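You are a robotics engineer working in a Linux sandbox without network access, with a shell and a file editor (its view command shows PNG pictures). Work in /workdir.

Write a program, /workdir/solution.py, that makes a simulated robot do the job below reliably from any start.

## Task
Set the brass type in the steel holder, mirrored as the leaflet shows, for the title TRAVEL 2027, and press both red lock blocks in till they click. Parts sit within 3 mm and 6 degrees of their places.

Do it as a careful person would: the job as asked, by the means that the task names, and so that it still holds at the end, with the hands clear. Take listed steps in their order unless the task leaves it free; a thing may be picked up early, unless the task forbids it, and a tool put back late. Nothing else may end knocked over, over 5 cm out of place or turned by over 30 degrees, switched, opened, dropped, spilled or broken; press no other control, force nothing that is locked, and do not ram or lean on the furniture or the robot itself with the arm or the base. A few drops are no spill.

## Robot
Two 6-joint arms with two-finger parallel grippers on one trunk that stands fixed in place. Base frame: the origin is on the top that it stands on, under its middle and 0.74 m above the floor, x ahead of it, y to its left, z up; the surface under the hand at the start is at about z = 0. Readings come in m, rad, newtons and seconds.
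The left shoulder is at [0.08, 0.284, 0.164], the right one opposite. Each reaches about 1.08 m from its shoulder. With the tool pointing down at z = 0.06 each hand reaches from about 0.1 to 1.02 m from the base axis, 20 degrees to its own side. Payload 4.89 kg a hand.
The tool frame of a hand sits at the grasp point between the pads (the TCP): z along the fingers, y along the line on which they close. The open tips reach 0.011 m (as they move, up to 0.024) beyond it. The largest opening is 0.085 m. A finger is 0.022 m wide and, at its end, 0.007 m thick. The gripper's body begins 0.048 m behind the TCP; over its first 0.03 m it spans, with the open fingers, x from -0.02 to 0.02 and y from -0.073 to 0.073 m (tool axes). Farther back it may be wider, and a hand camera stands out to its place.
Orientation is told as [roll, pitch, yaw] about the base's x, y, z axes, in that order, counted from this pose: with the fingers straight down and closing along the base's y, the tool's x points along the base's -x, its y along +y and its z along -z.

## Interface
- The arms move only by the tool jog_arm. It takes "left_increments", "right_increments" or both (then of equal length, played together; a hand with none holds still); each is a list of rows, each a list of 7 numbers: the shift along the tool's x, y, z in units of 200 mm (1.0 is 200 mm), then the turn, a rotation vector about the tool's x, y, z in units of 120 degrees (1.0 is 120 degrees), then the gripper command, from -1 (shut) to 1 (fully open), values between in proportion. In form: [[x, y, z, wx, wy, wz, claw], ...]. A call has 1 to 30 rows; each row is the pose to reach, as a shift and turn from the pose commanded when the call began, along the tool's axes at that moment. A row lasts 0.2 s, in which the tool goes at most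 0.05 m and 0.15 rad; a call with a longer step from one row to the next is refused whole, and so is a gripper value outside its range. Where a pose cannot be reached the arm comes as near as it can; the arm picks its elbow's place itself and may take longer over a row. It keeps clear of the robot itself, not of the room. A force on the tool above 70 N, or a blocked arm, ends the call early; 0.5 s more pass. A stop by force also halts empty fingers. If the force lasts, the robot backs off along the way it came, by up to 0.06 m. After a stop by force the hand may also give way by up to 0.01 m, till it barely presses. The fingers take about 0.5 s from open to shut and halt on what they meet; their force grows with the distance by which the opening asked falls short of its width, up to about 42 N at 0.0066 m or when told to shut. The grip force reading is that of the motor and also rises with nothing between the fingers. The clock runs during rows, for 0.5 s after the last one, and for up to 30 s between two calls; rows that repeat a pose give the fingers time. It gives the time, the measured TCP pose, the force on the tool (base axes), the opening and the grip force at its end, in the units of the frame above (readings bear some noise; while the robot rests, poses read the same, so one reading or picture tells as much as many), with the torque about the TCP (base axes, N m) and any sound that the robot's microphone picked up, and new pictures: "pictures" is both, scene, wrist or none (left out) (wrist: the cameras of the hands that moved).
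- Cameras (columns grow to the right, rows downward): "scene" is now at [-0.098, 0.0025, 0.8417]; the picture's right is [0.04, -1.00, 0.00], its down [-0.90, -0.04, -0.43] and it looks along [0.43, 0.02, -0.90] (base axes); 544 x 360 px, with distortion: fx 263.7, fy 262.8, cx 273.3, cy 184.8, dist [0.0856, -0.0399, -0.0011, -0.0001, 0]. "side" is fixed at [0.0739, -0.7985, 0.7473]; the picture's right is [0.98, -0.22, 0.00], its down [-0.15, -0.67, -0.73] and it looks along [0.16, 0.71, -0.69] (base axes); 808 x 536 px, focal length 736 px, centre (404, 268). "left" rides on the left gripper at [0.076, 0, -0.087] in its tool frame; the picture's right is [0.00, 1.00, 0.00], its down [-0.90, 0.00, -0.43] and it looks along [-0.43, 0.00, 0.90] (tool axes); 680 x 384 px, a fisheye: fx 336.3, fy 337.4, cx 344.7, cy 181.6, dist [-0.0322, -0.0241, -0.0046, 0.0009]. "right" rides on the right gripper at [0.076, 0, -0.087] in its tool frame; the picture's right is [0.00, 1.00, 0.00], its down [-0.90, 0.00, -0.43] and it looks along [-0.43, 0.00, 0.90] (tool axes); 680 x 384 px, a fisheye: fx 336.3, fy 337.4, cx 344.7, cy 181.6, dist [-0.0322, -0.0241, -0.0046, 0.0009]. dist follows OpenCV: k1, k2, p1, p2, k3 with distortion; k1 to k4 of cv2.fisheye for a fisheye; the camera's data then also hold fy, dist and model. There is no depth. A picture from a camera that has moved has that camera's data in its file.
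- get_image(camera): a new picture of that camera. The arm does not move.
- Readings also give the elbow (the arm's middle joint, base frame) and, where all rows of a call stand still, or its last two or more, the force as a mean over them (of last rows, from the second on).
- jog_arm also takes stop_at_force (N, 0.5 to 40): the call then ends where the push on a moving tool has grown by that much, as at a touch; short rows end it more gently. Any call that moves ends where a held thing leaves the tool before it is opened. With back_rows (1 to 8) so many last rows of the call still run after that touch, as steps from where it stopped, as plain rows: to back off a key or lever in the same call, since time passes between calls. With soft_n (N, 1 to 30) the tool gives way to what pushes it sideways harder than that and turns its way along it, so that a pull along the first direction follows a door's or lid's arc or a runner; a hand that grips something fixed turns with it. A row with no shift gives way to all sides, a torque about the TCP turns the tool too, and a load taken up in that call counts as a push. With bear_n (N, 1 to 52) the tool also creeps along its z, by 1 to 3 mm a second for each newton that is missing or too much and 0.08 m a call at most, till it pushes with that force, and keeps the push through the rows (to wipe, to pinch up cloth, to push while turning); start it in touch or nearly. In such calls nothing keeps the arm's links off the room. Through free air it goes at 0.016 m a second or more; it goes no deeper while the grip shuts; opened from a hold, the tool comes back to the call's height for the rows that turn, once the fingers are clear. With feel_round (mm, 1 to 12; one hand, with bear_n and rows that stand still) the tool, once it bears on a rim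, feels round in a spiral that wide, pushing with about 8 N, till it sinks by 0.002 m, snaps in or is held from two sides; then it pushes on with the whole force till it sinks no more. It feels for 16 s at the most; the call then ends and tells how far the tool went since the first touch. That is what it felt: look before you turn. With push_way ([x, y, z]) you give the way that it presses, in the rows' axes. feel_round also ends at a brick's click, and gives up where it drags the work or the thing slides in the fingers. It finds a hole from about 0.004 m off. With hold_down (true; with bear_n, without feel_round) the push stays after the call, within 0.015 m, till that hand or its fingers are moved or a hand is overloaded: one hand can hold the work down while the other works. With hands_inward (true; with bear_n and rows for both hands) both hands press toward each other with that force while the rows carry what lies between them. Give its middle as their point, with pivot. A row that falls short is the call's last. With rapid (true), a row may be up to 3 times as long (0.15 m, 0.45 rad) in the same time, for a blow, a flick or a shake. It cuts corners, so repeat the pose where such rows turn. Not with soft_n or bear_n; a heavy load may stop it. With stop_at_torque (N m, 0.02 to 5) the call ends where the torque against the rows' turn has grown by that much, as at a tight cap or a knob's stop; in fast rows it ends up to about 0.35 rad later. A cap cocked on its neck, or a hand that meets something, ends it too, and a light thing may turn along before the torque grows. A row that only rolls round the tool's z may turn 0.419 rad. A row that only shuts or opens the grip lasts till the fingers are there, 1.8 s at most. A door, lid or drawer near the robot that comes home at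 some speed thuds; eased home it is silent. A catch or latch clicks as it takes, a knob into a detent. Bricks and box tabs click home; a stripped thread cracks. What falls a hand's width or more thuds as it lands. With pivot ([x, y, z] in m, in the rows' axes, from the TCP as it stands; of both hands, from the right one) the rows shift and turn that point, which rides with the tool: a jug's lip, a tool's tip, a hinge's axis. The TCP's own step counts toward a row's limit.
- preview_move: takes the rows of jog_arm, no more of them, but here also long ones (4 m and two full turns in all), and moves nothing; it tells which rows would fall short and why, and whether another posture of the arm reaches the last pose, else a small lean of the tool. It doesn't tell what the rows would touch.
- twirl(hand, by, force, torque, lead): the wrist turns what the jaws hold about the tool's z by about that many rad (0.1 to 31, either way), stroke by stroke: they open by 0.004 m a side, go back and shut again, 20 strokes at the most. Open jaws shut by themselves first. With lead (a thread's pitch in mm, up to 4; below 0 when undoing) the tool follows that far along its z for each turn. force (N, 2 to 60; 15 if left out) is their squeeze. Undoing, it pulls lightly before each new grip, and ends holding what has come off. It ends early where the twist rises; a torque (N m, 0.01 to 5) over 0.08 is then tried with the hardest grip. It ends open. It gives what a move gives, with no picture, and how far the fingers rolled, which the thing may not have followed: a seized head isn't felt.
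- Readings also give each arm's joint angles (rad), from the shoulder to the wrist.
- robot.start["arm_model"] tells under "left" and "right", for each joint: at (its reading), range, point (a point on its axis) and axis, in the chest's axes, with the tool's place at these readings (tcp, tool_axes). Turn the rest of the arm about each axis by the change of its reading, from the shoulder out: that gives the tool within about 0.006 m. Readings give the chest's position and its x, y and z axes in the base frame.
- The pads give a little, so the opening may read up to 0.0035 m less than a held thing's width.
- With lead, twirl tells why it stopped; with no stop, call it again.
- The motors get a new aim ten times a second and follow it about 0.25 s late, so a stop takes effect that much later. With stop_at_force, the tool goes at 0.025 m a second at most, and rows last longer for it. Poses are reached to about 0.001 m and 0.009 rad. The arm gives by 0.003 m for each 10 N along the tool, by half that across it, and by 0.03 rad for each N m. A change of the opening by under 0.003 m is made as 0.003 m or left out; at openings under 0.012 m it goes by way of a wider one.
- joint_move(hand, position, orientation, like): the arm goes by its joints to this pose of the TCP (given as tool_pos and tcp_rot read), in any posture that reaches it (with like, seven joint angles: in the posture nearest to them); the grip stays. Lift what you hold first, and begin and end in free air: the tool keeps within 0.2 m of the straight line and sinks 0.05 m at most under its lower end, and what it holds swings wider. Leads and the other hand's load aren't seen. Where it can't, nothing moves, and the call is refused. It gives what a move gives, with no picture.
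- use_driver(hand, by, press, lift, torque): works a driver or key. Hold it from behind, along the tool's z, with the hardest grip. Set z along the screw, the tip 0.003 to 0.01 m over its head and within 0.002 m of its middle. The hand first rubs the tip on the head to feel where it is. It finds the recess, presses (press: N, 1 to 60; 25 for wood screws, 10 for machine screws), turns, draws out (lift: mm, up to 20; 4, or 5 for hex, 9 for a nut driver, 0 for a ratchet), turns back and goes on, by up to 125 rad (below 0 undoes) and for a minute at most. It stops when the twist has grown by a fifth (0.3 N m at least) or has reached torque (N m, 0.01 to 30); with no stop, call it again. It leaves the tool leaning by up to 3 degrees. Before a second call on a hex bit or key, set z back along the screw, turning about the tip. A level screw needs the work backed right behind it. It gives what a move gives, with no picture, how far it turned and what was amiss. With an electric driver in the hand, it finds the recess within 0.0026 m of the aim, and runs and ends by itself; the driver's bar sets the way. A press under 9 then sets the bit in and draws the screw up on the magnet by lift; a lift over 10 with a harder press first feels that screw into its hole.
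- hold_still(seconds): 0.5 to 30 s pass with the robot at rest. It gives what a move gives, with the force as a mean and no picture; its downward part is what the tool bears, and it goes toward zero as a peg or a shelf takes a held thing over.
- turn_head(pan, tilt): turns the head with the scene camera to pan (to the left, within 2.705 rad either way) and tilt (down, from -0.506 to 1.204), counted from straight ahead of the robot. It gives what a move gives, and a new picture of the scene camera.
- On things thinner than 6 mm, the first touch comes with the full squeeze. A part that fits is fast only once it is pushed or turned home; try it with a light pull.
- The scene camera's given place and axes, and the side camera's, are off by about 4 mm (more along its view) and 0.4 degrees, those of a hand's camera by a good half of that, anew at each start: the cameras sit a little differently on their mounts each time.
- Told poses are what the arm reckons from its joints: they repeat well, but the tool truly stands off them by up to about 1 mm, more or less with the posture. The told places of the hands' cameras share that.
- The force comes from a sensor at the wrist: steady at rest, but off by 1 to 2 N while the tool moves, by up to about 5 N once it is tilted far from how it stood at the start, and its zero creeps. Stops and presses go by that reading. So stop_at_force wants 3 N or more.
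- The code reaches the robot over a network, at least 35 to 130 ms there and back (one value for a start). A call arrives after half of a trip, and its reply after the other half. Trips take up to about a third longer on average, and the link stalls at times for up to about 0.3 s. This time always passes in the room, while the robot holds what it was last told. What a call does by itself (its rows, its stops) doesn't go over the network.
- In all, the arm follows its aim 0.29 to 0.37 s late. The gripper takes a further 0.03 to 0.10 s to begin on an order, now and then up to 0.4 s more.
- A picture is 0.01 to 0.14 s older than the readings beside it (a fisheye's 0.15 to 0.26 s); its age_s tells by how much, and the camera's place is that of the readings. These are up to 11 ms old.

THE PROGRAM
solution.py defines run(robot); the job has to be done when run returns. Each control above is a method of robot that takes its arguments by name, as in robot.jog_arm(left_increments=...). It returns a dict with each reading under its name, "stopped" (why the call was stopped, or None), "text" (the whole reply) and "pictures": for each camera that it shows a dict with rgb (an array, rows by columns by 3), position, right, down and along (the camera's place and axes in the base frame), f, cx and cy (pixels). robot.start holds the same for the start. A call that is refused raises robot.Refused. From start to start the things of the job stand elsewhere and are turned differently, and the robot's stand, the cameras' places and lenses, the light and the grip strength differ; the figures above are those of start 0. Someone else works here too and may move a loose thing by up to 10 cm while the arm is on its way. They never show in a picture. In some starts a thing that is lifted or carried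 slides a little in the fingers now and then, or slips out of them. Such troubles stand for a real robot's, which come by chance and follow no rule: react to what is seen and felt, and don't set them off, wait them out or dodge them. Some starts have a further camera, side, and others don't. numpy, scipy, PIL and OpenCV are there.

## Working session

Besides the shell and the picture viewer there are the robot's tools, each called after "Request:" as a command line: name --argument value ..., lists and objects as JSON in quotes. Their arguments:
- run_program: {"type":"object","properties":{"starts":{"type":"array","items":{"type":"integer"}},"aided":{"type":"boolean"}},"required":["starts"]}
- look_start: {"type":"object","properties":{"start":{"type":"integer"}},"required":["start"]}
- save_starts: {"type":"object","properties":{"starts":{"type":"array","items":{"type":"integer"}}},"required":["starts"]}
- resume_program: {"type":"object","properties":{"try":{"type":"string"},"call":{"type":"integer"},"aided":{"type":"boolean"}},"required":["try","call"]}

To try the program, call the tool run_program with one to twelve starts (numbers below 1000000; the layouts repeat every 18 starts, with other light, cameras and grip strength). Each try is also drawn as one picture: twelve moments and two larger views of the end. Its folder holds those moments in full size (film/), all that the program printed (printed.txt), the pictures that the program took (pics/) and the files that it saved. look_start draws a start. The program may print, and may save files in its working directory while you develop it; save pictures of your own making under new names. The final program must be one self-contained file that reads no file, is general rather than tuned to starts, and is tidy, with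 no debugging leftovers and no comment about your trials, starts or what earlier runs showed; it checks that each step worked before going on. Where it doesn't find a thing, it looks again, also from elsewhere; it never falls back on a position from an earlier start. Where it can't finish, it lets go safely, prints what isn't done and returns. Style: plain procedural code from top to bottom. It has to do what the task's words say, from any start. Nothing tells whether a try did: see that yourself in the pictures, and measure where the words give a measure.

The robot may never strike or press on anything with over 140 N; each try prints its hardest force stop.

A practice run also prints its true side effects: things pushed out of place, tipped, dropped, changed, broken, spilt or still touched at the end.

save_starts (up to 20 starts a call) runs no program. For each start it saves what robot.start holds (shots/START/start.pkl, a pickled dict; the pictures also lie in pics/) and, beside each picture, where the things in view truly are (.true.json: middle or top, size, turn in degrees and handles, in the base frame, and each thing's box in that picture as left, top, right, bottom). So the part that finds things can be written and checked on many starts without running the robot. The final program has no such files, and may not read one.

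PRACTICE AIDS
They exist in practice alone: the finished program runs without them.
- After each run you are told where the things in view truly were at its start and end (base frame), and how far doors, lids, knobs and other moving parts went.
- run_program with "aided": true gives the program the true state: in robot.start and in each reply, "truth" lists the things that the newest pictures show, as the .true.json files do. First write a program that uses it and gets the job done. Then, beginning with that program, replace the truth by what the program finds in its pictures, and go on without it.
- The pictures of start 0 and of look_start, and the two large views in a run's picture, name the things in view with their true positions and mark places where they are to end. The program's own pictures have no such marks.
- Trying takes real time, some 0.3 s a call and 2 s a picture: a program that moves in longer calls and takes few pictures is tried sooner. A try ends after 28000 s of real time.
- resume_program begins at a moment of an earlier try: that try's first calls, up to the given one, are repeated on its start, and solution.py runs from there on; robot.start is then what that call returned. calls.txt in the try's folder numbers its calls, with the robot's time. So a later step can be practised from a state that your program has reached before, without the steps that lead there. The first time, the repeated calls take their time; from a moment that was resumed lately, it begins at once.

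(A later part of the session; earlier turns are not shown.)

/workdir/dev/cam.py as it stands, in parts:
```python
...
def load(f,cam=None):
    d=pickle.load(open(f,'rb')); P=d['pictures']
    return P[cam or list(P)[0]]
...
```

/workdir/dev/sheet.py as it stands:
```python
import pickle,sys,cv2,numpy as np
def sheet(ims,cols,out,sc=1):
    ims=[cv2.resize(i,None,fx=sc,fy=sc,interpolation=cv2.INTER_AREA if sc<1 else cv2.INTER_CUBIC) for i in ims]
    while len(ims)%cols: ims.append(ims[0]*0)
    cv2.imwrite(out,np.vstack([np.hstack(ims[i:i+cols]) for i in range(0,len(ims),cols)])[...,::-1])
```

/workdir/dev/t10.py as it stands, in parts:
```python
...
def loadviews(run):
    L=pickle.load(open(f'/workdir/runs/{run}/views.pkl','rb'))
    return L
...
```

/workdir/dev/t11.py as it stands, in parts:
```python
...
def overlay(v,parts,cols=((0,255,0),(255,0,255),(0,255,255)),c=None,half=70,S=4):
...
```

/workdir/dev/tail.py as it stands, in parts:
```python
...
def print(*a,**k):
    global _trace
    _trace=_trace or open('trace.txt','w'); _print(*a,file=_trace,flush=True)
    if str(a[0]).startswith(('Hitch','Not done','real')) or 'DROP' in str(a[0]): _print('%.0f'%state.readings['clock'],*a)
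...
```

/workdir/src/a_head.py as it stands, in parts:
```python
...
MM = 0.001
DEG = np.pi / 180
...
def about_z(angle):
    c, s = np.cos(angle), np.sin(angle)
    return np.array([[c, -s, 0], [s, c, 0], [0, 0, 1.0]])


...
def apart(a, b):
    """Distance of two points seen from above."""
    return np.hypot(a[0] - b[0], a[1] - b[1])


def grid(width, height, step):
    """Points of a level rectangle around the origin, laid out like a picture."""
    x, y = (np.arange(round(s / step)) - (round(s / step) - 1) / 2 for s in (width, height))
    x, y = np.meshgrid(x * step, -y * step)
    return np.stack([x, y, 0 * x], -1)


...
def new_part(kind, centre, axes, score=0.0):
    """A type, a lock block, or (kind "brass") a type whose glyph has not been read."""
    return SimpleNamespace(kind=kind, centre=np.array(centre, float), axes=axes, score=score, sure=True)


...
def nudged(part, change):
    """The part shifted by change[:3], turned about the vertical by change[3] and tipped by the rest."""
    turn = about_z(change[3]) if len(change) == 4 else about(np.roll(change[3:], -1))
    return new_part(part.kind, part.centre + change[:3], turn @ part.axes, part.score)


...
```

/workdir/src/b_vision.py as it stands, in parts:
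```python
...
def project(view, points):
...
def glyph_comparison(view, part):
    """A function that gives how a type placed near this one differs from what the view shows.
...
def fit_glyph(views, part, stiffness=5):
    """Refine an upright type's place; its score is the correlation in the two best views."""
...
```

```bash
cd /workdir && cut -c1-230 runs/015_start8/trace.txt | grep -v fit_holder | head -150
```

```text
  13.4 r survey()
  26.2 r locate_holder(7 views)
  43.8   stock 7 views [A[158.7 266.   19.5] y-90.4 up[0. 0. 1.] s0.97, diamond[120.8 138.7  11.5] y88.6 up[0. 0. 1.] s0.97, T[221.  213.7  19.5] y-90.0 up[0. 0. 1.] s0.97, 2[ 220.7 -122.3   19.5] y-90.5 up[0. 0. 1.] s0.96, E[221.
  43.8 r pick(T[221.  213.7  19.5] y-90.0 up[0. 0. 1.] s0.97, 1.5708, 0, 0.0030)
  68.0 r   refit(view, T[221.  213.7  19.5] y-90.0 up[0. 0. 1.] s0.97) -> T[220.9 214.3  19.5] y-90.2 up[0. 0. 1.] s0.95
  71.2 r   touch([220.9 217.3  45. ]) -> 0.0000
  73.8 r insert(slot:T)
  78.1 r   refit(view, T[111.8   6.5  71.7] y175.1 up[0. 0. 1.] s0.00) -> T[112.    6.1  71.7] y174.9 up[0. 0. 1.] s0.96
  81.6 r   touch([113.5   6.5  53.9]) -> 0.0016
  84.1 r   touch([108.    7.   56.3], 4, 0.0015) -> 0.0028
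  85.2 r   touch([108.    7.   56.3], 9, 0.0015) -> 0.0000
  88.0 r   refit(view, T[107.2   7.4  29.5] y174.9 up[0. 0. 1.] s0.00) -> None
Hitch with the T: it does not sit in its place.
 110.2   stock 4 views [T[107.4   7.3  29.5] y174.5 up[0. 0. 1.] s0.99, brass[ 220.6 -223.8   18.4] y-160.6 up[ 0.8  0.6 -0.2] s0.50?] gone []
 133.0   stock 4 views [diamond[ 220.6 -226.    19.5] y89.4 up[0. 0. 1.] s0.98] gone []
 133.0 r   examine(brass[ 220.6 -223.8   18.4] y-160.6 up[ 0.8  0.6 -0.2] s0.50?) -> diamond[ 220.6 -226.    19.5] y89.4 up[0. 0. 1.] s0.98
 133.0 r survey()
 151.6   stock 7 views 0 views gone []
 151.6 r change_hands()
 196.6 l survey()
 209.3 l locate_holder(7 views)
 227.1   stock 7 views [7[ 159.9 -174.9   19.5] y-89.8 up[0. 0. 1.] s0.96, V[ 122.  -249.1   11.5] y177.7 up[0. 0. 1.] s0.96, R[ 178.5 -328.1   14. ] y22.1 up[0. 0. 1.] s0.93?, lock[ 127.2 -321.5   13. ] y108.3 up[-0.  0.  1.] s0.
 259.4   stock 4 views [R[ 178.  -328.5   11.5] y22.7 up[0. 0. 1.] s0.97] gone []
 259.4 l   examine(R[ 178.5 -328.1   14. ] y22.1 up[0. 0. 1.] s0.93?) -> R[ 178.  -328.5   11.5] y22.7 up[0. 0. 1.] s0.97
 259.4 l pick(R[ 178.  -328.5   11.5] y22.7 up[0. 0. 1.] s0.97, 3.5375, 0, 0.0030)
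 263.9 l   refit(view, R[ 178.  -328.5   11.5] y22.7 up[0. 0. 1.] s0.97) -> R[ 177.4 -328.5   11.5] y22.4 up[0. 0. 1.] s0.95
 267.3 l   touch([ 174.6 -329.7   37. ]) -> 0.0000
 269.9 l insert(slot:R)
 276.7 l   refit(view, R[130.9   5.3  71.3] y175.2 up[0. 0. 1.] s0.00) -> R[131.1   5.2  71.3] y175.0 up[0. 0. 1.] s0.97
 280.4 l   touch([134.1   5.   54. ]) -> 0.0013
 283.3 l   touch([128.1   5.5  56.1], 4, 0.0015) -> 0.0013
 286.0 l   refit(view, R[127.    5.6  29.5] y175.4 up[0. 0. 1.] s0.00) -> R[126.5   5.5  29.5] y175.7 up[0. 0. 1.] s0.97
 287.4 l change_hands()
 312.1 r pick(A[158.9 265.9  19.5] y-90.5 up[0. 0. 1.] s0.97, 1.5629, 0, 0.0030)
 315.9 r   refit(view, A[158.9 265.9  19.5] y-90.5 up[0. 0. 1.] s0.97) -> A[159.  266.3  19.5] y-90.3 up[0. 0. 1.] s0.97
 319.1 r   touch([159.  269.3  45. ]) -> 0.0000
 321.7 r insert(slot:A)
 326.0 r   refit(view, A[148.1   4.2  70.7] y175.3 up[-0. -0.  1.] s0.00) -> A[148.3   3.8  70.7] y175.0 up[-0. -0.  1.] s0.96
 329.5 r   touch([150.3   3.1  53.3]) -> 0.0016
 331.9 r   touch([144.3   3.6  55.7], 4, 0.0015) -> 0.0024
 334.3 r   refit(view, A[143.3   4.   29.5] y174.9 up[0. 0. 1.] s0.00) -> A[143.7   3.4  29.5] y174.5 up[0. 0. 1.] s0.99
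 335.7 r change_hands()
 360.2 l pick(V[ 122.  -249.1   11.5] y177.7 up[0. 0. 1.] s0.96, 6.2438, 0, 0.0030)
 364.2 l   refit(view, V[ 122.  -249.1   11.5] y177.7 up[0. 0. 1.] s0.96) -> V[ 121.9 -248.7   11.5] y178.3 up[0. 0. 1.] s0.98
 367.6 l   touch([ 124.9 -248.8   37. ]) -> 0.0000
 370.2 l insert(slot:V)
 373.9 l   refit(view, V[166.9   2.7  70.2] y175.3 up[-0. -0.  1.] s0.00) -> V[168.    2.7  70.2] y175.8 up[-0. -0.  1.] s0.97
 377.1 l   touch([169.3   1.9  53.2]) -> 0.0000
 379.7 l   touch([163.4   2.4  54. ], 4, 0.0015) -> 0.0019
 382.1 l   refit(view, V[162.1   2.8  29.5] y175.4 up[0. 0. 1.] s0.00) -> V[162.2   2.4  29.5] y175.7 up[0. 0. 1.] s0.97
 383.4 l change_hands()
 409.1 r pick(E[221.2 317.8  19.5] y-90.4 up[0. 0. 1.] s0.95, 1.5637, 0, 0.0030)
 412.9 r   refit(view, E[221.2 317.8  19.5] y-90.4 up[0. 0. 1.] s0.95) -> E[221.2 318.1  19.5] y-90.6 up[0. 0. 1.] s0.98
 416.2 r   touch([221.2 321.1  45. ]) -> 0.0000
 418.8 r insert(slot:E)
 422.9 r   refit(view, E[181.8   1.   71.1] y174.9 up[ 0. -0.  1.] s0.00) -> E[181.8   0.7  71.1] y175.2 up[ 0. -0.  1.] s0.96
 426.3 r   touch([184.8   0.9  54. ]) -> 0.0016
 428.8 r   touch([179.4   1.4  56.4], 4, 0.0015) -> 0.0028
 429.9 r   touch([179.4   1.4  56.4], 9, 0.0015) -> 0.0000
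 432.8 r   refit(view, E[178.7   1.3  29.5] y174.9 up[0. 0. 1.] s0.00) -> E[179.7   0.8  29.5] y175.0 up[0. 0. 1.] s0.98
 434.1 r change_hands()
 458.6 l pick(L[ 160.3 -226.6   19.5] y-89.1 up[0. 0. 1.] s0.97, -1.5552, 0, -0.0030)
 462.2 l   refit(view, L[ 160.3 -226.6   19.5] y-89.1 up[0. 0. 1.] s0.97) -> L[ 159.9 -226.6   19.5] y-89.4 up[0. 0. 1.] s0.98
 465.4 l   touch([ 159.9 -223.6   45. ]) -> 0.0000
 468.1 l insert(slot:L)
 472.4 l   refit(view, L[202.9  -0.9  71.5] y175.1 up[ 0. -0.  1.] s0.00) -> L[202.3  -1.   71.5] y175.4 up[ 0. -0.  1.] s0.98
 475.9 l   touch([203.8  -0.8  53.6]) -> 0.0015
 478.4 l   touch([198.   -0.3  55.9], 4, 0.0015) -> 0.0025
 480.8 l   refit(view, L[197.2  -0.4  29.5] y175.5 up[0. 0. 1.] s0.00) -> L[198.   -0.7  29.5] y175.9 up[0. 0. 1.] s0.98
 499.9   stock 4 views [lock[ 128.  -320.7   13. ] y108.4 up[-0.  0.  1.] s0.68] gone []
 499.9 l   examine(lock[ 127.2 -321.5   13. ] y108.3 up[-0.  0.  1.] s0.74?) -> lock[ 128.  -320.7   13. ] y108.4 up[-0.  0.  1.] s0.68
 499.9 l move_aside(lock[ 128.  -320.7   13. ] y108.4 up[-0.  0.  1.] s0.68)
 499.9 l pick(lock[ 128.  -320.7   13. ] y108.4 up[-0.  0.  1.] s0.68, 3.8998, -0.2094, 0.0000)
 513.0 l   refit(view, lock[ 128.  -320.7   13. ] y108.4 up[-0.  0.  1.] s0.68) -> lock[ 127.7 -320.7   12.9] y109.2 up[-0.  0.  1.] s0.71
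 516.8 l   touch([ 131.2 -317.2   29.9]) -> 0.0000
Hitch with the lock: the fingers did not close on the lock as they should.
 538.3   stock 4 views [lock[ 126.  -322.4   13. ] y135.3 up[-0.  0.  1.] s0.66] gone []
 538.3 l move_aside(lock[ 126.  -322.4   13. ] y135.3 up[-0.  0.  1.] s0.66)
 538.3 l pick(lock[ 126.  -322.4   13. ] y135.3 up[-0.  0.  1.] s0.66, 0.7902, 0.6283, 0.0080)
 548.7 l   refit(view, lock[ 126.  -322.4   13. ] y135.3 up[-0.  0.  1.] s0.66) -> lock[ 125.8 -321.9   13. ] y136.1 up[-0.  0.  1.] s0.71
 552.6 l   touch([ 141.1 -306.    25.9]) -> 0.0000
 559.1 l set_down([-1.1345, -1.4835, -0.7854, -1.9199, 2.0071, 1.6581, 2.3562, 1.2217], 0.6283)
 569.2 l   touch([  79.3 -165.    28.7]) -> 0.0074
 596.0   stock 4 views [lock[  70.2 -144.7   13. ] y23.5 up[ 0. -0.  1.] s0.66] gone []
 596.0 l   examine(lock[  70.5 -145.1   13. ] y24.7 up[ 0. -0.  1.] s0.00?) -> lock[  70.2 -144.7   13. ] y23.5 up[ 0. -0.  1.] s0.66
 596.0 l pick(lock[  70.2 -144.7   13. ] y23.5 up[ 0. -0.  1.] s0.66, 3.5520, 0, 0.0030)
 603.8 l   refit(view, lock[  70.2 -144.7   13. ] y23.5 up[ 0. -0.  1.] s0.66) -> lock[  70.1 -144.9   12.9] y23.6 up[ 0. -0.  1.] s0.70
 607.6 l   touch([  67.4 -146.1   30.4]) -> 0.0000
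 613.8 l insert(slot:lock)
 620.5 l   refit(view, lock[223.4  -3.   70.1] y175.1 up[-0.  0.  1.] s0.00) -> lock[223.3  -2.7  69.9] y178.9 up[-0.  0.  1.] s0.66
 623.3 l   touch([225.4  -2.1  71.9]) -> 0.0000
 625.2 l   touch([217.9  -1.6  71.9], 4, 0.0015) -> 0.0024
 627.6 l   touch([221.2  -1.8  57.4]) -> 0.0026
 630.5 l   refit(view, lock[218.9  -1.7  31. ] y175.7 up[0. 0. 1.] s0.00) -> lock[223.   -2.2  31.1] y175.1 up[0. 0. 1.] s0.48
Hitch with the lock: it does not sit in its place.
 647.4   stock 4 views [lock[218.   -1.8  34.3] y-4.6 up[0. 0. 1.] s0.59?] gone []
 679.3   stock 4 views [lock[218.7  -1.8  35.5] y-3.7 up[-0.1 -0.   1. ] s0.53?] gone []
 679.3 l   examine(lock[218.   -1.8  34.3] y-4.6 up[0. 0. 1.] s0.59?) -> lock[218.7  -1.8  35.5] y-3.7 up[-0.1 -0.   1. ] s0.53
 679.3 l turn_up(lock[218.7  -1.8  35.5] y-3.7 up[-0.1 -0.   1. ] s0.53)
 679.3 l move_aside(lock[218.7  -1.8  35.5] y-3.7 up[-0.1 -0.   1. ] s0.53)
 679.3 l pick(lock[218.7  -1.8  35.5] y-3.7 up[-0.1 -0.   1. ] s0.53, 3.0778, 0.0000, 0.0000)
 692.5 l   refit(view, lock[218.7  -1.8  35.5] y-3.7 up[-0.1 -0.   1. ] s0.53) -> lock[218.8  -2.   35.6] y-0.7 up[-0.1 -0.   1. ] s0.62
 695.5 l   touch([217.9  -2.   53.2]) -> 0.0000
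 697.7     jog {} [217.3  -2.6  96.3] w 0.0167 stopped in row 4 (left hand): the held thing left the tool; the commanded pose is now the measured one []
Hitch with the lock: the arm was stopped (stopped in row 4 (left hand): the held thing left the tool; the commanded pose is now the measured one).
 697.7 l set_down([0.4363, 0.0873, 0.7854, -0.3491, 3.5779, 3.2289, 3.9270, 2.7925], 0.0000)
 708.9 l   touch([  71.4 -144.4   25.8]) -> 0.0128
 726.9   stock 4 views 0 views gone []
 764.4   stock 4 views [lock[  70.  -145.8   13. ] y25.1 up[-0. -0.  1.] s0.65] gone []
 764.4 l   examine(lock[  70.  -145.9   13. ] y-155.0 up[0. 0. 1.] s0.00?) -> lock[  70.  -145.8   13. ] y25.1 up[-0. -0.  1.] s0.65
 764.4 l pick(lock[  70.  -145.8   13. ] y25.1 up[-0. -0.  1.] s0.65, 3.5797, 0, 0.0030)
 777.5 l   refit(view, lock[  70.  -145.8   13. ] y25.1 up[-0. -0.  1.] s0.65) -> lock[  69.6 -145.9   13. ] y24.5 up[-0. -0.  1.] s0.67
 781.4 l   touch([  66.9 -147.2   30.5]) -> 0.0000
 787.5 l insert(slot:lock)
 794.1 l   refit(view, lock[223.9  -2.6  67.5] y175.2 up[ 0. -0.  1.] s0.00) -> lock[224.   -2.4  67.4] y176.8 up[ 0. -0.  1.] s0.57
 796.8 l   touch([226.7  -0.8  72.9]) -> 0.0000
 798.6 l   touch([219.2  -0.4  72.9], 4, 0.0015) -> 0.0025
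 801.0 l   touch([222.6  -0.6  58.4]) -> 0.0030
 803.4 l   refit(view, lock[219.9  -0.4  31. ] y176.8 up[0. 0. 1.] s0.00) -> lock[223.1  -0.9  31.2] y170.4 up[0. 0. 1.] s0.44
Hitch with the lock: it does not sit in its place.
 820.9   stock 4 views [lock[219.3  -0.7  34.6] y-4.6 up[-0. -0.  1.] s0.61?] gone []
 852.8   stock 4 views [lock[219.8  -0.8  35.3] y-2.7 up[-0.1 -0.   1. ] s0.55?] gone []
 852.8 l   examine(lock[219.3  -0.7  34.6] y-4.6 up[-0. -0.  1.] s0.61?) -> lock[219.8  -0.8  35.3] y-2.7 up[-0.1 -0.   1. ] s0.55
 852.8 l turn_up(lock[219.8  -0.8  35.3] y-2.7 up[-0.1 -0.   1. ] s0.55)
 852.8 l move_aside(lock[219.8  -0.8  35.3] y-2.7 up[-0.1 -0.   1. ] s0.55)
 852.8 l pick(lock[219.8  -0.8  35.3] y-2.7 up[-0.1 -0.   1. ] s0.55, 3.0989, 0.0000, 0.0000)
 866.0 l   refit(view, lock[219.8  -0.8  35.3] y-2.7 up[-0.1 -0.   1. ] s0.55) -> lock[219.2  -1.   35.4] y-3.9 up[-0.1 -0.   1. ] s0.68
 869.1 l   touch([218.4  -0.9  53. ]) -> 0.0000
 870.2     jog {} [219.   -1.4  55. ] w 0.0167 None ['heard: snap']
 871.7     jog {} [218.   -1.   97.1] w 0.0167 None ['heard: pop']
 871.7 l set_down([3.5797, 3.2307, 3.9288, 2.7943, 6.7213, 6.3723, 7.0704, 5.9359], 0.0000)
 877.7 l   touch([  70.  -145.    26.2]) -> 0.0109
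 902.0   stock 4 views [lock[  72. -145.   13.] y26.7 up[-0. -0.  1.] s0.66] gone []
 902.0 l   examine(lock[  70.8 -145.4   13. ] y25.2 up[-0.  0.  1.] s0.00?) -> lock[  72. -145.   13.] y26.7 up[-0. -0.  1.] s0.66
 902.0 l pick(lock[  72. -145.   13.] y26.7 up[-0. -0.  1.] s0.66, 3.6068, 0, 0.0030)
 914.9 l   refit(view, lock[  72. -145.   13.] y26.7 up[-0. -0.  1.] s0.66) -> lock[  72.  -145.1   12.9] y26.8 up[-0. -0.  1.] s0.67
 918.8 l   touch([  69.3 -146.5   30.4]) -> 0.0000
 925.4 l insert(slot:lock)
 932.2 l   refit(view, lock[222.4  -1.6  68.5] y175.5 up[ 0. -0.  1.] s0.00) -> lock[222.5  -1.5  68.4] y177.0 up[ 0. -0.  1.] s0.55
Hitch with the lock: a pose was out of reach.
 937.5 l set_down([0.4363, 0.0873, 0.7854, -0.3491, 3.5779, 3.2289, 3.9270, 2.7925], -0.0050)
 943.8 l   touch([  72.6 -143.8   33.5]) -> 0.0081
 961.5   stock 4 views 0 views gone []
1002.6   stock 4 views [lock[  70.1 -145.4   13. ] y24.5 up[-0.  0.  1.] s0.65] gone []
1002.6 l   examine(lock[  70.1 -145.1   13. ] y-154.9 up[-0. -0.  1.] s0.00?) -> lock[  70.1 -145.4   13. ] y24.5 up[-0.  0.  1.] s0.65
1002.6 l pick(lock[  70.1 -145.4   13. ] y24.5 up[-0.  0.  1.] s0.65, 3.5689, 0, 0.0030)
1016.4 l   refit(view, lock[  70.1 -145.4   13. ] y24.5 up[-0.  0.  1.] s0.65) -> lock[  69.6 -145.7   12.9] y24.6 up[-0.  0.  1.] s0.67
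1020.3 l   touch([  66.9 -147.    30.4]) -> 0.0000
1026.4 l insert(slot:lock)
1033.0 l   refit(view, lock[223.6  -3.3  69.7] y175.1 up[-0. -0.  1.] s0.00) -> lock[222.9  -2.7  69.7] y178.8 up[-0. -0.  1.] s0.56
```

```bash
cd /workdir/dev && cat t10.py t11.py | head -80; cat load.py; cat t15.py | head -40
```

```text
from load import *
import sys
def loadviews(run):
    L=pickle.load(open(f'/workdir/runs/{run}/views.pkl','rb'))
    return L
def mk(e):
    p=dict(e['pic']); p['rgb']=cv2.imdecode(p['rgb'],1)
    state.mount[e['hand']]=e['mount']
    return make_view(p,e['hand'],e['opening'])
if __name__=='__main__':
  for run in sys.argv[1:]:
    L=loadviews(run); n=0
    for i,e in enumerate(L):
        if e['held'] is not None and e['truth']:
            state.held=e['held']; c=carried(e['pose'])
            T=e['truth']; T=T['things'] if isinstance(T,dict) else T
            ts=[t for t in T if t['name'] in NAMES]
            if not ts: continue
            t=min(ts,key=lambda t:np.linalg.norm(t['centre']-c.centre))
            v=mk(e); s=refit(v,c)
            A=attitude(e['pose'])
            print(run,i,e['hand'][0],round(e['clock'],1),c.kind,'truth-exp(tool)',((t['centre']-c.centre)@A*1000).round(1),'seen-exp(tool)',None if s is None else ((s.centre-c.centre)@A*1000).round(1),t['tilt'],'held',(e['held'].part.centre*1000).round(1), 'mount',(e['mount']*1000).round(1))
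            n+=1
            if n>12: break
from t10 import *
def overlay(v,parts,cols=((0,255,0),(255,0,255),(0,255,255)),c=None,half=70,S=4):
    img=cv2.resize(v.picture['rgb'],None,fx=S,fy=S,interpolation=cv2.INTER_CUBIC)
    for p,col in zip(parts,cols):
        if p is None: continue
        if p.kind in GLYPHS:
            for line in GLYPHS[p.kind]:
                q=np.c_[np.reshape(line,(-1,2))*1e-4,np.full(len(line)//2,.0115)]
                cv2.polylines(img,[np.int32((project(v,p.centre+q@p.axes.T)+.5)*S)],True,col,1)
        else:
            for ch,sm in SHAPES['lock' if p.kind=='lock' else 'brass']:
                for q in project(v,p.centre+sm[:,0]@p.axes.T): cv2.circle(img,tuple(int(x) for x in (q+.5)*S),2,col,-1)
    c=project(v,parts[0].centre) if c is None else c
    x,y=int(c[0]),int(c[1]); x=np.clip(x,half,680-half); y=np.clip(y,half,384-half)
    return img[(y-half)*S:(y+half)*S,(x-half)*S:(x+half)*S]
if __name__=='__main__':
    ims=[]
    for run,i in [('012_start5',27),('012_start5',29),('012_start0',25)]:
        e=loadviews(run)[i]; state.held=e['held']; c=carried(e['pose']); v=mk(e); s=refit(v,c)
        ims.append(overlay(v,[c,s])); print(e['pic'].keys(),e['pic'].get('age_s'))
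    cv2.imwrite('/tmp/a.png',np.hstack(ims)[...,::-1])
import pickle,time,sys,glob,os
exec(''.join(open(f).read() for f in sorted(glob.glob('/workdir/src/[a-z]_*.py'))))
from sheet import sheet
state.mount={h:np.zeros(6) for h in SIDE}
NAMES={'letter t type':'T','letter r type':'R','letter a type':'A','letter v type':'V','letter e type':'E','letter l type':'L','diamond type':'diamond','figure two type':'2','figure nought type':'0','figure seven type':'7','red lock block':'lock'}
def compare(parts,T,verbose=False):
    out=[]
    for p in parts:
        t=min([t for t in T if t['name'] in NAMES],key=lambda t:apart(t['centre'],p.centre))
        d=(p.centre-t['centre'])*1000; k=NAMES[t['name']]
        e=np.degrees(wrap(heading(p.axes[:,0] if is_upright(p) else p.axes[:,2])-np.radians(t['yaw'])))
        if k in SAME_BOTH_WAYS and not t['tilt']: e=(e+90)%180-90
        bad=np.linalg.norm(d)>3 or abs(e)>2.5 or (k!=p.kind and not t['tilt']) or (t['tilt']==0)!=is_upright(p) or p.score<(0.88 if p.kind in GLYPHS else 0.6)
        if bad or verbose: print('    ','BAD' if bad else '   ',p.kind,k,t['tilt'],p.centre.round(3),'err',d.round(1),round(e,1),'up',p.axes[2].round(1),'score',round(p.score,2))
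        out.append(id(t))
    return out
from t11 import *
def truth_of(e):
    T=e['truth']; T=T['things'] if isinstance(T,dict) else T
    return T or []
if __name__=='__main__':
    ims=[]
    for run in ['013_start0','013_start5','013_start6']:
        n=0
        for i,e in enumerate(loadviews(run)):
            if e['held'] is not None and e['held'].part.kind=='lock' and n<3:
                state.held=e['held']; c=carried(e['pose']); v=mk(e); n+=1
                knob=c.centre+UP*LOCK_SIZE[2]/2+grid(8*MM,8*MM,2*MM)
                red=sample(v,'red',project(v,knob)); print(run,i,red.round(2).ravel(), v.picture['rgb'][tuple(np.int32(project(v,knob[1,1]))[::-1])])
                ims.append(overlay(v,[c],half=60,S=4))
    while len(ims)%3: ims.append(ims[0]*0)
    cv2.imwrite('/tmp/a.png',np.vstack([np.hstack(ims[k:k+3]) for k in range(0,len(ims),3)])[...,::-1])
```

```bash
cd /workdir && cut -c1-200 runs/015_start13/trace.txt | grep -v fit_holder | awk '/lock/ || /Hitch/ || /jog/' | head -70
```

```text
 522.3     jog {'pictures': 'wrist'} [218.8  30.4  97. ] w 0.0 stopped in row 9 (left hand): the held thing left the tool; the commanded pose is now the measured one []
Hitch with the E: a part slipped out of the fingers.
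 644.9   stock 3 views [lock[ 159.1 -377.8   21. ] y90.3 up[0. 0. 1.] s0.77] gone []
 644.9 l   examine(lock[ 159.5 -375.5   25. ] y87.7 up[ 0. -0.  1.] s0.77?) -> lock[ 159.1 -377.8   21. ] y90.3 up[0. 0. 1.] s0.77
 644.9 l move_aside(lock[ 159.1 -377.8   21. ] y90.3 up[0. 0. 1.] s0.77)
 644.9 l pick(lock[ 159.1 -377.8   21. ] y90.3 up[0. 0. 1.] s0.77, 3.5836, -0.4189, 0.0000)
 660.3 l   refit(view, lock[ 159.1 -377.8   21. ] y90.3 up[0. 0. 1.] s0.77) -> lock[ 158.5 -378.    21. ] y89.9 up[0. 0. 1.] s0.82
Hitch with the lock: the fingers did not close on the lock as they should.
 672.6     jog {'pictures': 'wrist'} [ 190.2 -283.8  126.6] w 0.0851 stopped in row 13 (left hand): the arm was blocked (arm near the other arm); the commanded pose is now the measured one []
Hitch with the lock: the arm was stopped (stopped in row 13 (left hand): the arm was blocked (arm near the other arm); the commanded pose is now the measured one).
 703.3 r pick(lock[250.1 260.4  13. ] y111.4 up[ 0. -0.  1.] s0.77, 1.9439, 0, -0.0030)
 707.2 r   refit(view, lock[250.1 260.4  13. ] y111.4 up[ 0. -0.  1.] s0.77) -> lock[249.9 260.2  13. ] y112.4 up[ 0. -0.  1.] s0.74
 719.2 r insert(slot:lock)
 725.7 r   refit(view, lock[129.2 -63.4  70.1] y-20.0 up[-0. -0.  1.] s0.00) -> lock[130.3 -63.9  70. ] y-25.9 up[-0. -0.  1.] s0.75
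 740.5     jog {'bear_n': 8, 'feel_round': 3} [129.3 -63.9  60.5] w 0.0168 stopped in row 1 (right hand): it sank and bears again, or is held from two sides; the commanded pose is now the measured one
 743.2 r   refit(view, lock[134.7 -65.5  31. ] y-20.0 up[0. 0. 1.] s0.00) -> lock[134.7 -65.4  31. ] y-19.4 up[0. 0. 1.] s0.67
 744.9 r press_lock(slot:lock)
 751.8     jog {'bear_n': 15} [132.  -64.3  68.3] w 0.0 None ['heard: snap']
Hitch with the 2: the 2 is not where it was seen.
 807.1   stock 4 views [2[ 214.6 -219.2   19.5] y-88.2 up[0. 0. 1.] s0.98, 7[ 154.2 -274.    19.5] y-87.6 up[0. 0. 1.] s0.98, diamond[ 218.8 -323.6   19.5] y92.3 up[0. 0. 1.] s0.98, lock[ 157.7 -378.7
 851.7     jog {'bear_n': 8, 'feel_round': 3} [ 199.9 -136.8   54.7] w 0.0251 stopped in row 1 (right hand): it sank and bears again, or is held from two sides; the commanded pose is now the measured 
 991.4 l move_aside(lock[ 157.7 -378.7   21. ] y95.1 up[0. 0. 1.] s0.85)
1054.1 l move_aside(lock[ 157.7 -378.7   21. ] y95.1 up[0. 0. 1.] s0.85)
1116.4 l move_aside(lock[ 157.7 -378.7   21. ] y95.1 up[0. 0. 1.] s0.85)
1178.7 l move_aside(lock[ 157.7 -378.7   21. ] y95.1 up[0. 0. 1.] s0.85)
1241.0 l move_aside(lock[ 157.7 -378.7   21. ] y95.1 up[0. 0. 1.] s0.85)
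1241.0 l pick(lock[ 157.7 -378.7   21. ] y95.1 up[0. 0. 1.] s0.85, 3.2304, -0.2094, -0.0080)
1251.1 l   refit(view, lock[ 157.7 -378.7   21. ] y95.1 up[0. 0. 1.] s0.85) -> lock[ 157.4 -377.3   21. ] y93.0 up[0. 0. 1.] s0.78
Hitch with the lock: the fingers did not close on the lock as they should.
1263.5     jog {'pictures': 'wrist'} [ 195.1 -282.8  126.6] w 0.0851 stopped in row 10 (left hand): the arm was blocked (arm near the other arm); the commanded pose is now the measured one []
Hitch with the lock: the arm was stopped (stopped in row 10 (left hand): the arm was blocked (arm near the other arm); the commanded pose is now the measured one).
Hitch with the lock: the lock is not where it was seen.
1307.6   stock 4 views [lock[ 155.7 -385.2   13. ] y97.9 up[0. 0. 1.] s0.84?] gone []
1348.1   stock 3 views [lock[ 157.9 -377.3   21. ] y93.7 up[-0.  0.  1.] s0.78] gone []
1348.1 l   examine(lock[ 155.7 -385.2   13. ] y97.9 up[0. 0. 1.] s0.84?) -> lock[ 157.9 -377.3   21. ] y93.7 up[-0.  0.  1.] s0.78
1348.1 l move_aside(lock[ 157.9 -377.3   21. ] y93.7 up[-0.  0.  1.] s0.78)
1348.1 l pick(lock[ 157.9 -377.3   21. ] y93.7 up[-0.  0.  1.] s0.78, 0.5008, 0.6283, 0.0000)
1366.2 l   refit(view, lock[ 157.9 -377.3   21. ] y93.7 up[-0.  0.  1.] s0.78) -> lock[ 158.3 -376.5   21.1] y93.4 up[-0.  0.  1.] s0.77
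Hitch with the lock: the fingers did not close on the lock as they should.
1395.0   stock 4 views [lock[ 156.1 -375.3   21. ] y96.2 up[-0.  0.  1.] s0.74] gone []
1417.0   stock 7 views [lock[ 347.5 -151.6   11.9] y81.1 up[-0.3  0.5  0.8] s0.47?] gone []
Hitch with the lock: the lock is not where it was seen.
1477.3   stock 4 views [lock[397.6  80.5  11.4] y-38.1 up[-0.5  0.5  0.7] s0.50?] gone []
Hitch with the lock: the lock is not where it was seen.
1556.5   stock 7 views [lock[ 344.5 -151.9    9.4] y74.9 up[-0.1 -0.3  0.9] s0.47?] gone []
Hitch with the lock: the lock is not where it was seen.
2013.6   stock 7 views [lock[ 343.5 -151.5   10.9] y74.8 up[-0.1 -0.3  0.9] s0.46?] gone []
Hitch with the lock: the lock is not where it was seen.
2074.6   stock 4 views [lock[400.6  78.7  11.9] y-36.9 up[-0.5  0.5  0.7] s0.50?] gone []
Hitch with the lock: the lock is not where it was seen.
Not done: the lock is not set.
Not done: 1 of the lock blocks did not click.
```

```bash
cd /workdir/dev && cat > t30.py <<'E'
from t15 import *
import sys
def near(run,t):
    L=loadviews(run); return min(L,key=lambda e:abs(e['clock']-t))
if __name__=='__main__':
    e=near('015_start8',88); v=mk(e); p=new_part('T',[.1072,.0074,.0295],about_z(174.9*DEG))
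    print(e['pose'],e['opening'])
    starts = [nudged(p, np.r_[shift, 0]) for shift in grid(7.5 * MM, 7.5 * MM, 2.5 * MM).reshape(-1, 3)]
    differs = glyph_comparison(v, p)
    fit = fit_glyph([v], min(starts, key=lambda start: np.sum(differs(start) ** 2)), 3000); print(fit.score,fit.centre)
    a=overlay(v,[p,fit],half=60,S=4)
    cv2.imwrite('/tmp/a.png',np.hstack([cv2.resize(v.picture['rgb'],(850,480)),a])[...,::-1])
    for run in ['015_start13','015_start1','015_start8']:
        J=pickle.load(open(f'../runs/{run}/jogs.pkl','rb'))
        print(run,[(round(j[0]),float(j[5]),(j[3]*1000).round(1).tolist()) for j in J if (run=='015_start13' and (660<j[0]<670 or 1251<j[0]<1260 or 1366<j[0]<1375)) or (run=='015_start1' and (816<j[0]<824 or 983<j[0]<991)) or (run=='015_start8' and 516<j[0]<523)])
E
python3 t30.py; cut -c1-200 ../runs/015_start1/trace.txt | grep -v fit_holder | awk '$1>780 && $1<1100 || /Hitch/'
```

```text
[ 0.1077      0.0072      0.0876     -0.0869925   0.00255422 -0.00524175] 0.0325
-0.17788887 [0.1045991  0.0102042  0.02950066]
015_start13 [(660, 0.0403, [167.9, -374.1, 86.3]), (662, 0.0403, [167.0, -373.6, 68.7]), (664, 0.0403, [167.4, -373.7, 36.6]), (665, 0.0248, [168.2, -373.7, 40.3]), (667, 0.0347, [168.3, -373.7, 40.6]), (669, 0.0347, [167.5, -373.6, 97.4]), (1251, 0.0323, [171.2, -377.3, 88.3]), (1252, 0.0323, [170.8, -377.5, 79.0]), (1254, 0.0323, [170.1, -376.2, 72.6]), (1255, 0.0323, [170.1, -376.2, 72.5]), (1256, 0.0, [170.1, -376.2, 72.5]), (1257, 0.0099, [170.1, -376.2, 72.5]), (1259, 0.0099, [170.1, -376.1, 131.5]), (1366, 0.0403, [170.2, -370.7, 84.3]), (1368, 0.0403, [170.3, -369.1, 66.5]), (1370, 0.0403, [171.2, -369.6, 36.4]), (1371, 0.0403, [171.3, -369.8, 37.5]), (1372, 0.0241, [172.0, -369.7, 39.1]), (1374, 0.034, [172.2, -369.6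, 39.7])]
015_start1 [(817, 0.0352, [174.5, 219.8, 91.5]), (818, 0.0352, [173.5, 218.8, 71.4]), (820, 0.0352, [173.6, 218.3, 42.4]), (822, 0.0168, [173.4, 218.4, 44.3]), (823, 0.0268, [173.5, 218.4, 44.2]), (984, 0.0324, [140.9, -42.3, 98.9]), (985, 0.0324, [141.1, -37.2, 70.9]), (987, 0.0324, [140.9, -37.1, 51.5]), (988, 0.0324, [140.8, -37.1, 51.6]), (989, 0.0276, [141.2, -36.6, 52.3]), (990, 0.0372, [140.9, -36.6, 52.1])]
015_start8 [(517, 0.0403, [131.2, -317.2, 30.4]), (518, 0.022, [131.2, -317.2, 30.6]), (519, 0.0319, [131.2, -317.2, 30.5]), (520, 0.0319, [131.0, -317.4, 97.6])]
 780.7     jog {'bear_n': 8, 'feel_round': 3} [145.3 -58.3  55. ] w 0.0252 stopped in row 1 (left hand): it sank and bears again, or is held from two sides; the commanded pose is now the measured one 
 783.7 l   touch([146.9 -66.2  55.8], 4, 0.0015) -> 0.0023
 786.9 l   refit(view, diamond[147.9 -66.4  29.5] y-78.6 up[0. 0. 1.] s0.00) -> diamond[147.1 -66.4  29.5] y-78.8 up[0. 0. 1.] s0.98
 788.2 l change_hands()
 813.1 r pick(lock[173.6 216.9  25. ] y-91.0 up[-0.  0.  1.] s0.78, 1.5530, 0, 0.0030)
 816.8 r   refit(view, lock[173.6 216.9  25. ] y-91.0 up[-0.  0.  1.] s0.78) -> lock[173.4 215.7  25. ] y-90.3 up[-0.  0.  1.] s0.83
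 820.1 r   touch([173.4 218.7  42.5]) -> 0.0000
Hitch with the lock: the fingers did not close on the lock as they should.
 843.3   stock 4 views [lock[173.9 217.4  21. ] y87.4 up[ 0. -0.  1.] s0.73] gone []
 843.3 r move_aside(lock[173.9 217.4  21. ] y87.4 up[ 0. -0.  1.] s0.73)
 843.3 r pick(lock[173.9 217.4  21. ] y87.4 up[ 0. -0.  1.] s0.73, 3.0968, 0.0000, 0.0000)
 857.4 r   refit(view, lock[173.9 217.4  21. ] y87.4 up[ 0. -0.  1.] s0.73) -> lock[173.8 217.7  21. ] y89.4 up[ 0. -0.  1.] s0.73
 861.2 r   touch([173.8 217.7  38.5]) -> 0.0000
 867.5 r set_down([1.1345, 1.4835, 0.7854, 1.9199, 4.2761, 4.6251, 3.9270, 5.0615], 0.0000)
 876.7 r   touch([ 70.2 145.4  33.4]) -> 0.0083
 904.2   stock 4 views [lock[ 70.1 145.8  13. ] y156.0 up[0. 0. 1.] s0.72] gone []
 904.2 r   examine(lock[ 69.5 145.3  13. ] y-25.1 up[ 0. -0.  1.] s0.00?) -> lock[ 70.1 145.8  13. ] y156.0 up[0. 0. 1.] s0.72
 904.2 r pick(lock[ 70.1 145.8  13. ] y-24.0 up[0. 0. 1.] s0.72, 2.7232, 0, 0.0030)
 912.0 r   refit(view, lock[ 70.1 145.8  13. ] y-24.0 up[0. 0. 1.] s0.72) -> lock[ 70.5 145.8  13. ] y-24.6 up[0. 0. 1.] s0.70
 915.9 r   touch([ 67.8 147.1  30.5]) -> 0.0000
 922.4 r insert(slot:lock)
 926.1 r   refit(view, lock[142.  -41.2  69.5] y-78.8 up[0. 0. 1.] s0.00) -> lock[141.8 -41.   69.5] y-77.0 up[0. 0. 1.] s0.67
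 928.9 r   touch([142.4 -38.9  71.9]) -> 0.0000
 930.9 r   touch([143.9 -46.2  71.9], 4, 0.0015) -> 0.0020
 933.0 r   touch([143.4 -43.4  57.4]) -> 0.0099
 944.5     jog {'bear_n': 8, 'feel_round': 3} [141.7 -43.5  59.9] w 0.0168 stopped in row 1 (right hand): it sank and bears again, or is held from two sides; the commanded pose is now the measured one
 947.0 r   refit(view, lock[143.7 -45.3  31. ] y-78.7 up[0. 0. 1.] s0.00) -> lock[141.5 -42.9  31. ] y-85.5 up[0. 0. 1.] s0.45
Hitch with the lock: it does not sit in its place.
 967.2   stock 4 views [lock[142.1 -46.3  31. ] y12.6 up[-0.  0.  1.] s0.59] gone []
 967.2 r move_aside(lock[142.1 -46.3  31. ] y12.6 up[-0.  0.  1.] s0.59)
 967.2 r pick(lock[142.1 -46.3  31. ] y12.6 up[-0.  0.  1.] s0.59, 1.7909, 0.0000, 0.0040)
 983.7 r   refit(view, lock[142.1 -46.3  31. ] y12.6 up[-0.  0.  1.] s0.59) -> lock[140.9 -41.   31. ] y-2.3 up[-0.  0.  1.] s0.45
 987.3 r   touch([141.1 -37.   48.5]) -> 0.0030
Hitch with the lock: the fingers did not close on the lock as they should.
1011.7   stock 4 views [lock[142.  -46.4  33.2] y11.6 up[-0.  0.  1.] s0.58?] gone []
1034.8   stock 4 views [lock[141.6 -45.6  33.1] y102.9 up[ 0. -0.  1.] s0.59?] gone []
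1034.8 r   examine(lock[142.  -46.4  33.2] y11.6 up[-0.  0.  1.] s0.58?) -> lock[141.6 -45.6  33.1] y102.9 up[ 0. -0.  1.] s0.59
1034.8 r press_lock(slot:lock)
1043.4 r   touch([142.5 -42.6  63.9]) -> 0.0054
1045.3     jog {'bear_n': 15} [142.9 -42.2  69.1] w 0.0 None []
1047.2     jog {'bear_n': 30} [143.2 -42.   68.9] w 0.0 None []
1049.2     jog {'bear_n': 42} [143.2 -42.4  67.8] w 0.0 None ['heard: snap']
```

View /tmp/a.png

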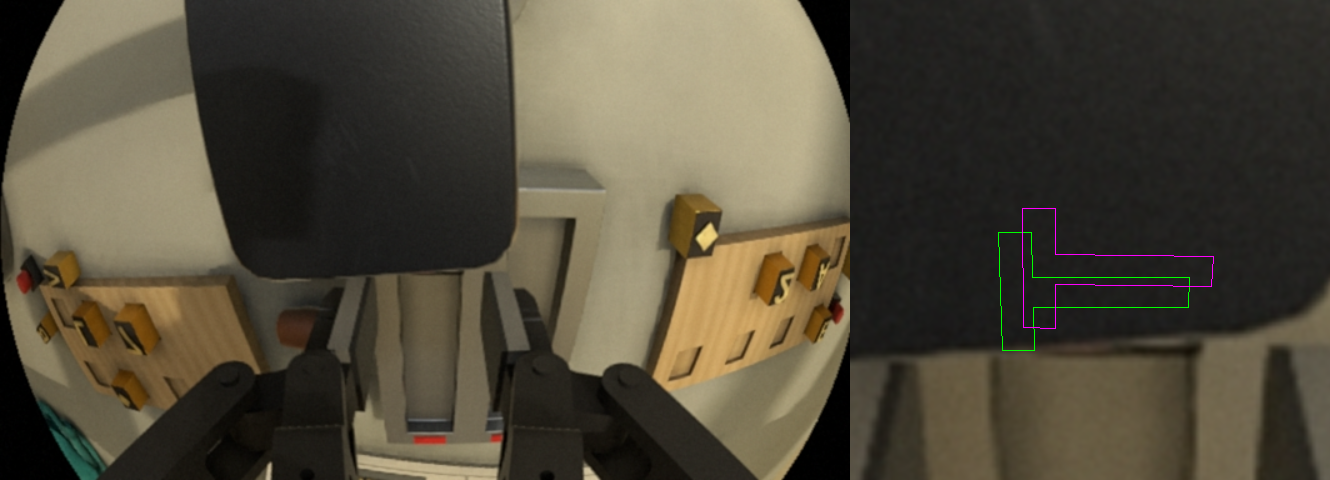

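```bash
cd /workdir/dev && cat > t31.py <<'E'
from load import *
import json
from PIL import Image
im=np.array(Image.open('/workdir/start0/pics/000_side.png').convert('RGB')); c=json.load(open('/workdir/start0/pics/000_side.json')); print(c)
def pr(P):
    d=np.array(P)-c['position']; z=d@c['along']; return (d@c['right']/z*c['f']+c['cx'], d@c['down']/z*c['f']+c['cy'])
S=2; im=cv2.resize(im,None,fx=S,fy=S)
for z in (0,.05,.1,.15,.2,.3,.4):
    for x in (-.05,0,.05):
        u,v=pr([x,0,z]); cv2.circle(im,(int(u*S),int(v*S)),3,(255,0,0) if x else (0,255,0),-1)
cv2.imwrite('/tmp/a.png',im[0:800,200:1200,::-1])
E
python3 t31.py
```

```text
{'position': [0.0739, -0.7985, 0.7473], 'right': [0.9765, -0.2154, 0.0], 'down': [-0.1476, -0.6692, -0.7283], 'along': [0.1569, 0.7112, -0.6852], 'f': 736.3, 'cx': 404.0, 'cy': 268.0, 'age_s': 0.037}
```

View /tmp/a.png

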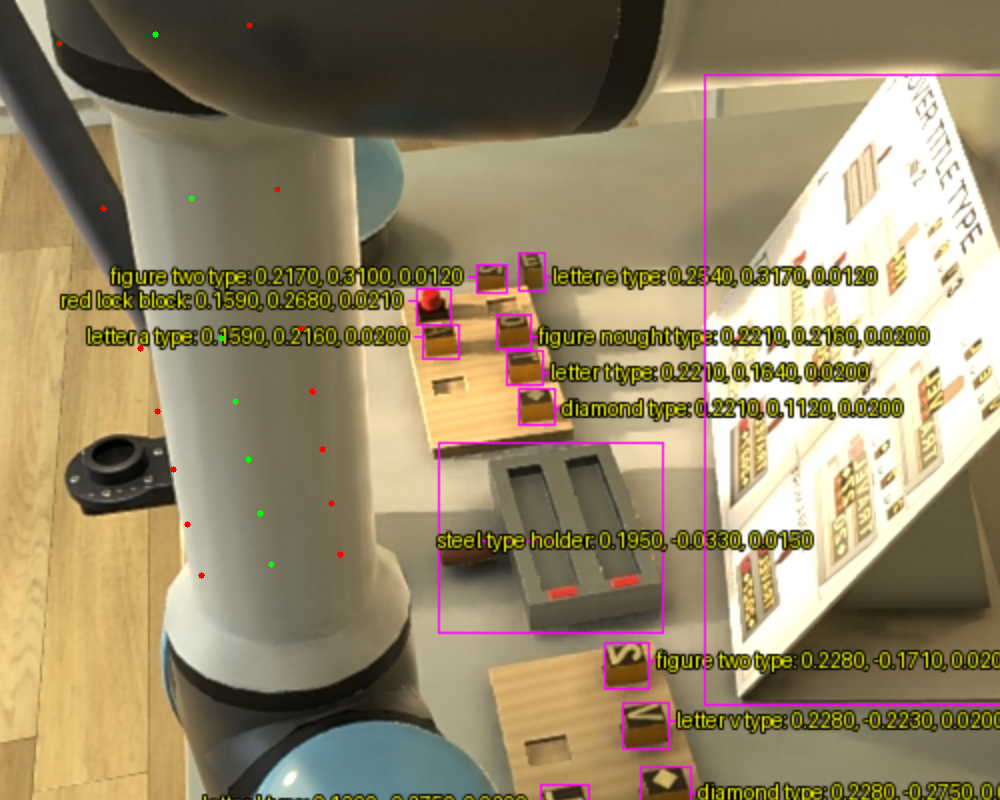

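```bash
cd /workdir/dev && cat > t31.py <<'E'
from t30 import *
ims=[]
for run in ['015_start8','015_start3','015_start13']:
    L=loadviews(run)
    c=[(apart(e['pic']['position'],[0,0]),i) for i,e in enumerate(L)]
    for d,i in sorted(c)[:3]:
        e=L[i]; v=mk(e); im=v.picture['rgb'].copy()
        print(run,i,e['clock'],e['hand'],np.round(e['pic']['position'],3),np.round(e['pose'],2))
        for z in (0,.05,.1):
            u=project(v,np.array([0,0,z])); cv2.circle(im,tuple(int(x) for x in u),3,(0,255,0),-1)
        ims.append(cv2.resize(im,(510,288)))
cv2.imwrite('/tmp/a.png',np.vstack([np.hstack(ims[k:k+3]) for k in range(0,len(ims),3)])[...,::-1])
E
python3 t31.py
```

```text
015_start8 13 88.0 right [0.032 0.014 0.174] [ 0.11  0.01  0.09 -0.09  0.   -0.01]
015_start8 12 78.1 right [0.04  0.013 0.185] [ 0.11  0.01  0.1  -0.08 -0.    0.01]
015_start8 15 98.7 right [ 0.053 -0.012  0.237] [ 0.12  0.01  0.15  0.35 -0.    0.  ]
015_start3 61 480.8 left [0.046 0.014 0.182] [ 0.12  0.01  0.1  -0.08 -0.    0.  ]
015_start3 62 510.0 left [0.047 0.013 0.171] [ 0.13  0.01  0.09 -0.06 -0.01 -0.04]
015_start3 82 714.2 right [ 0.043 -0.03   0.185] [ 0.12 -0.04  0.1  -0.08 -0.    0.  ]
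015_start13 75 725.7 right [ 0.056 -0.037  0.186] [ 0.13 -0.06  0.1  -0.35  0.    0.  ]
015_start13 76 743.2 right [ 0.057 -0.041  0.174] [ 0.13 -0.06  0.09 -0.34  0.02 -0.01]
015_start13 68 619.1 left [ 0.075 -0.044  0.184] [ 0.15 -0.07  0.1  -0.35  0.   -0.01]
```

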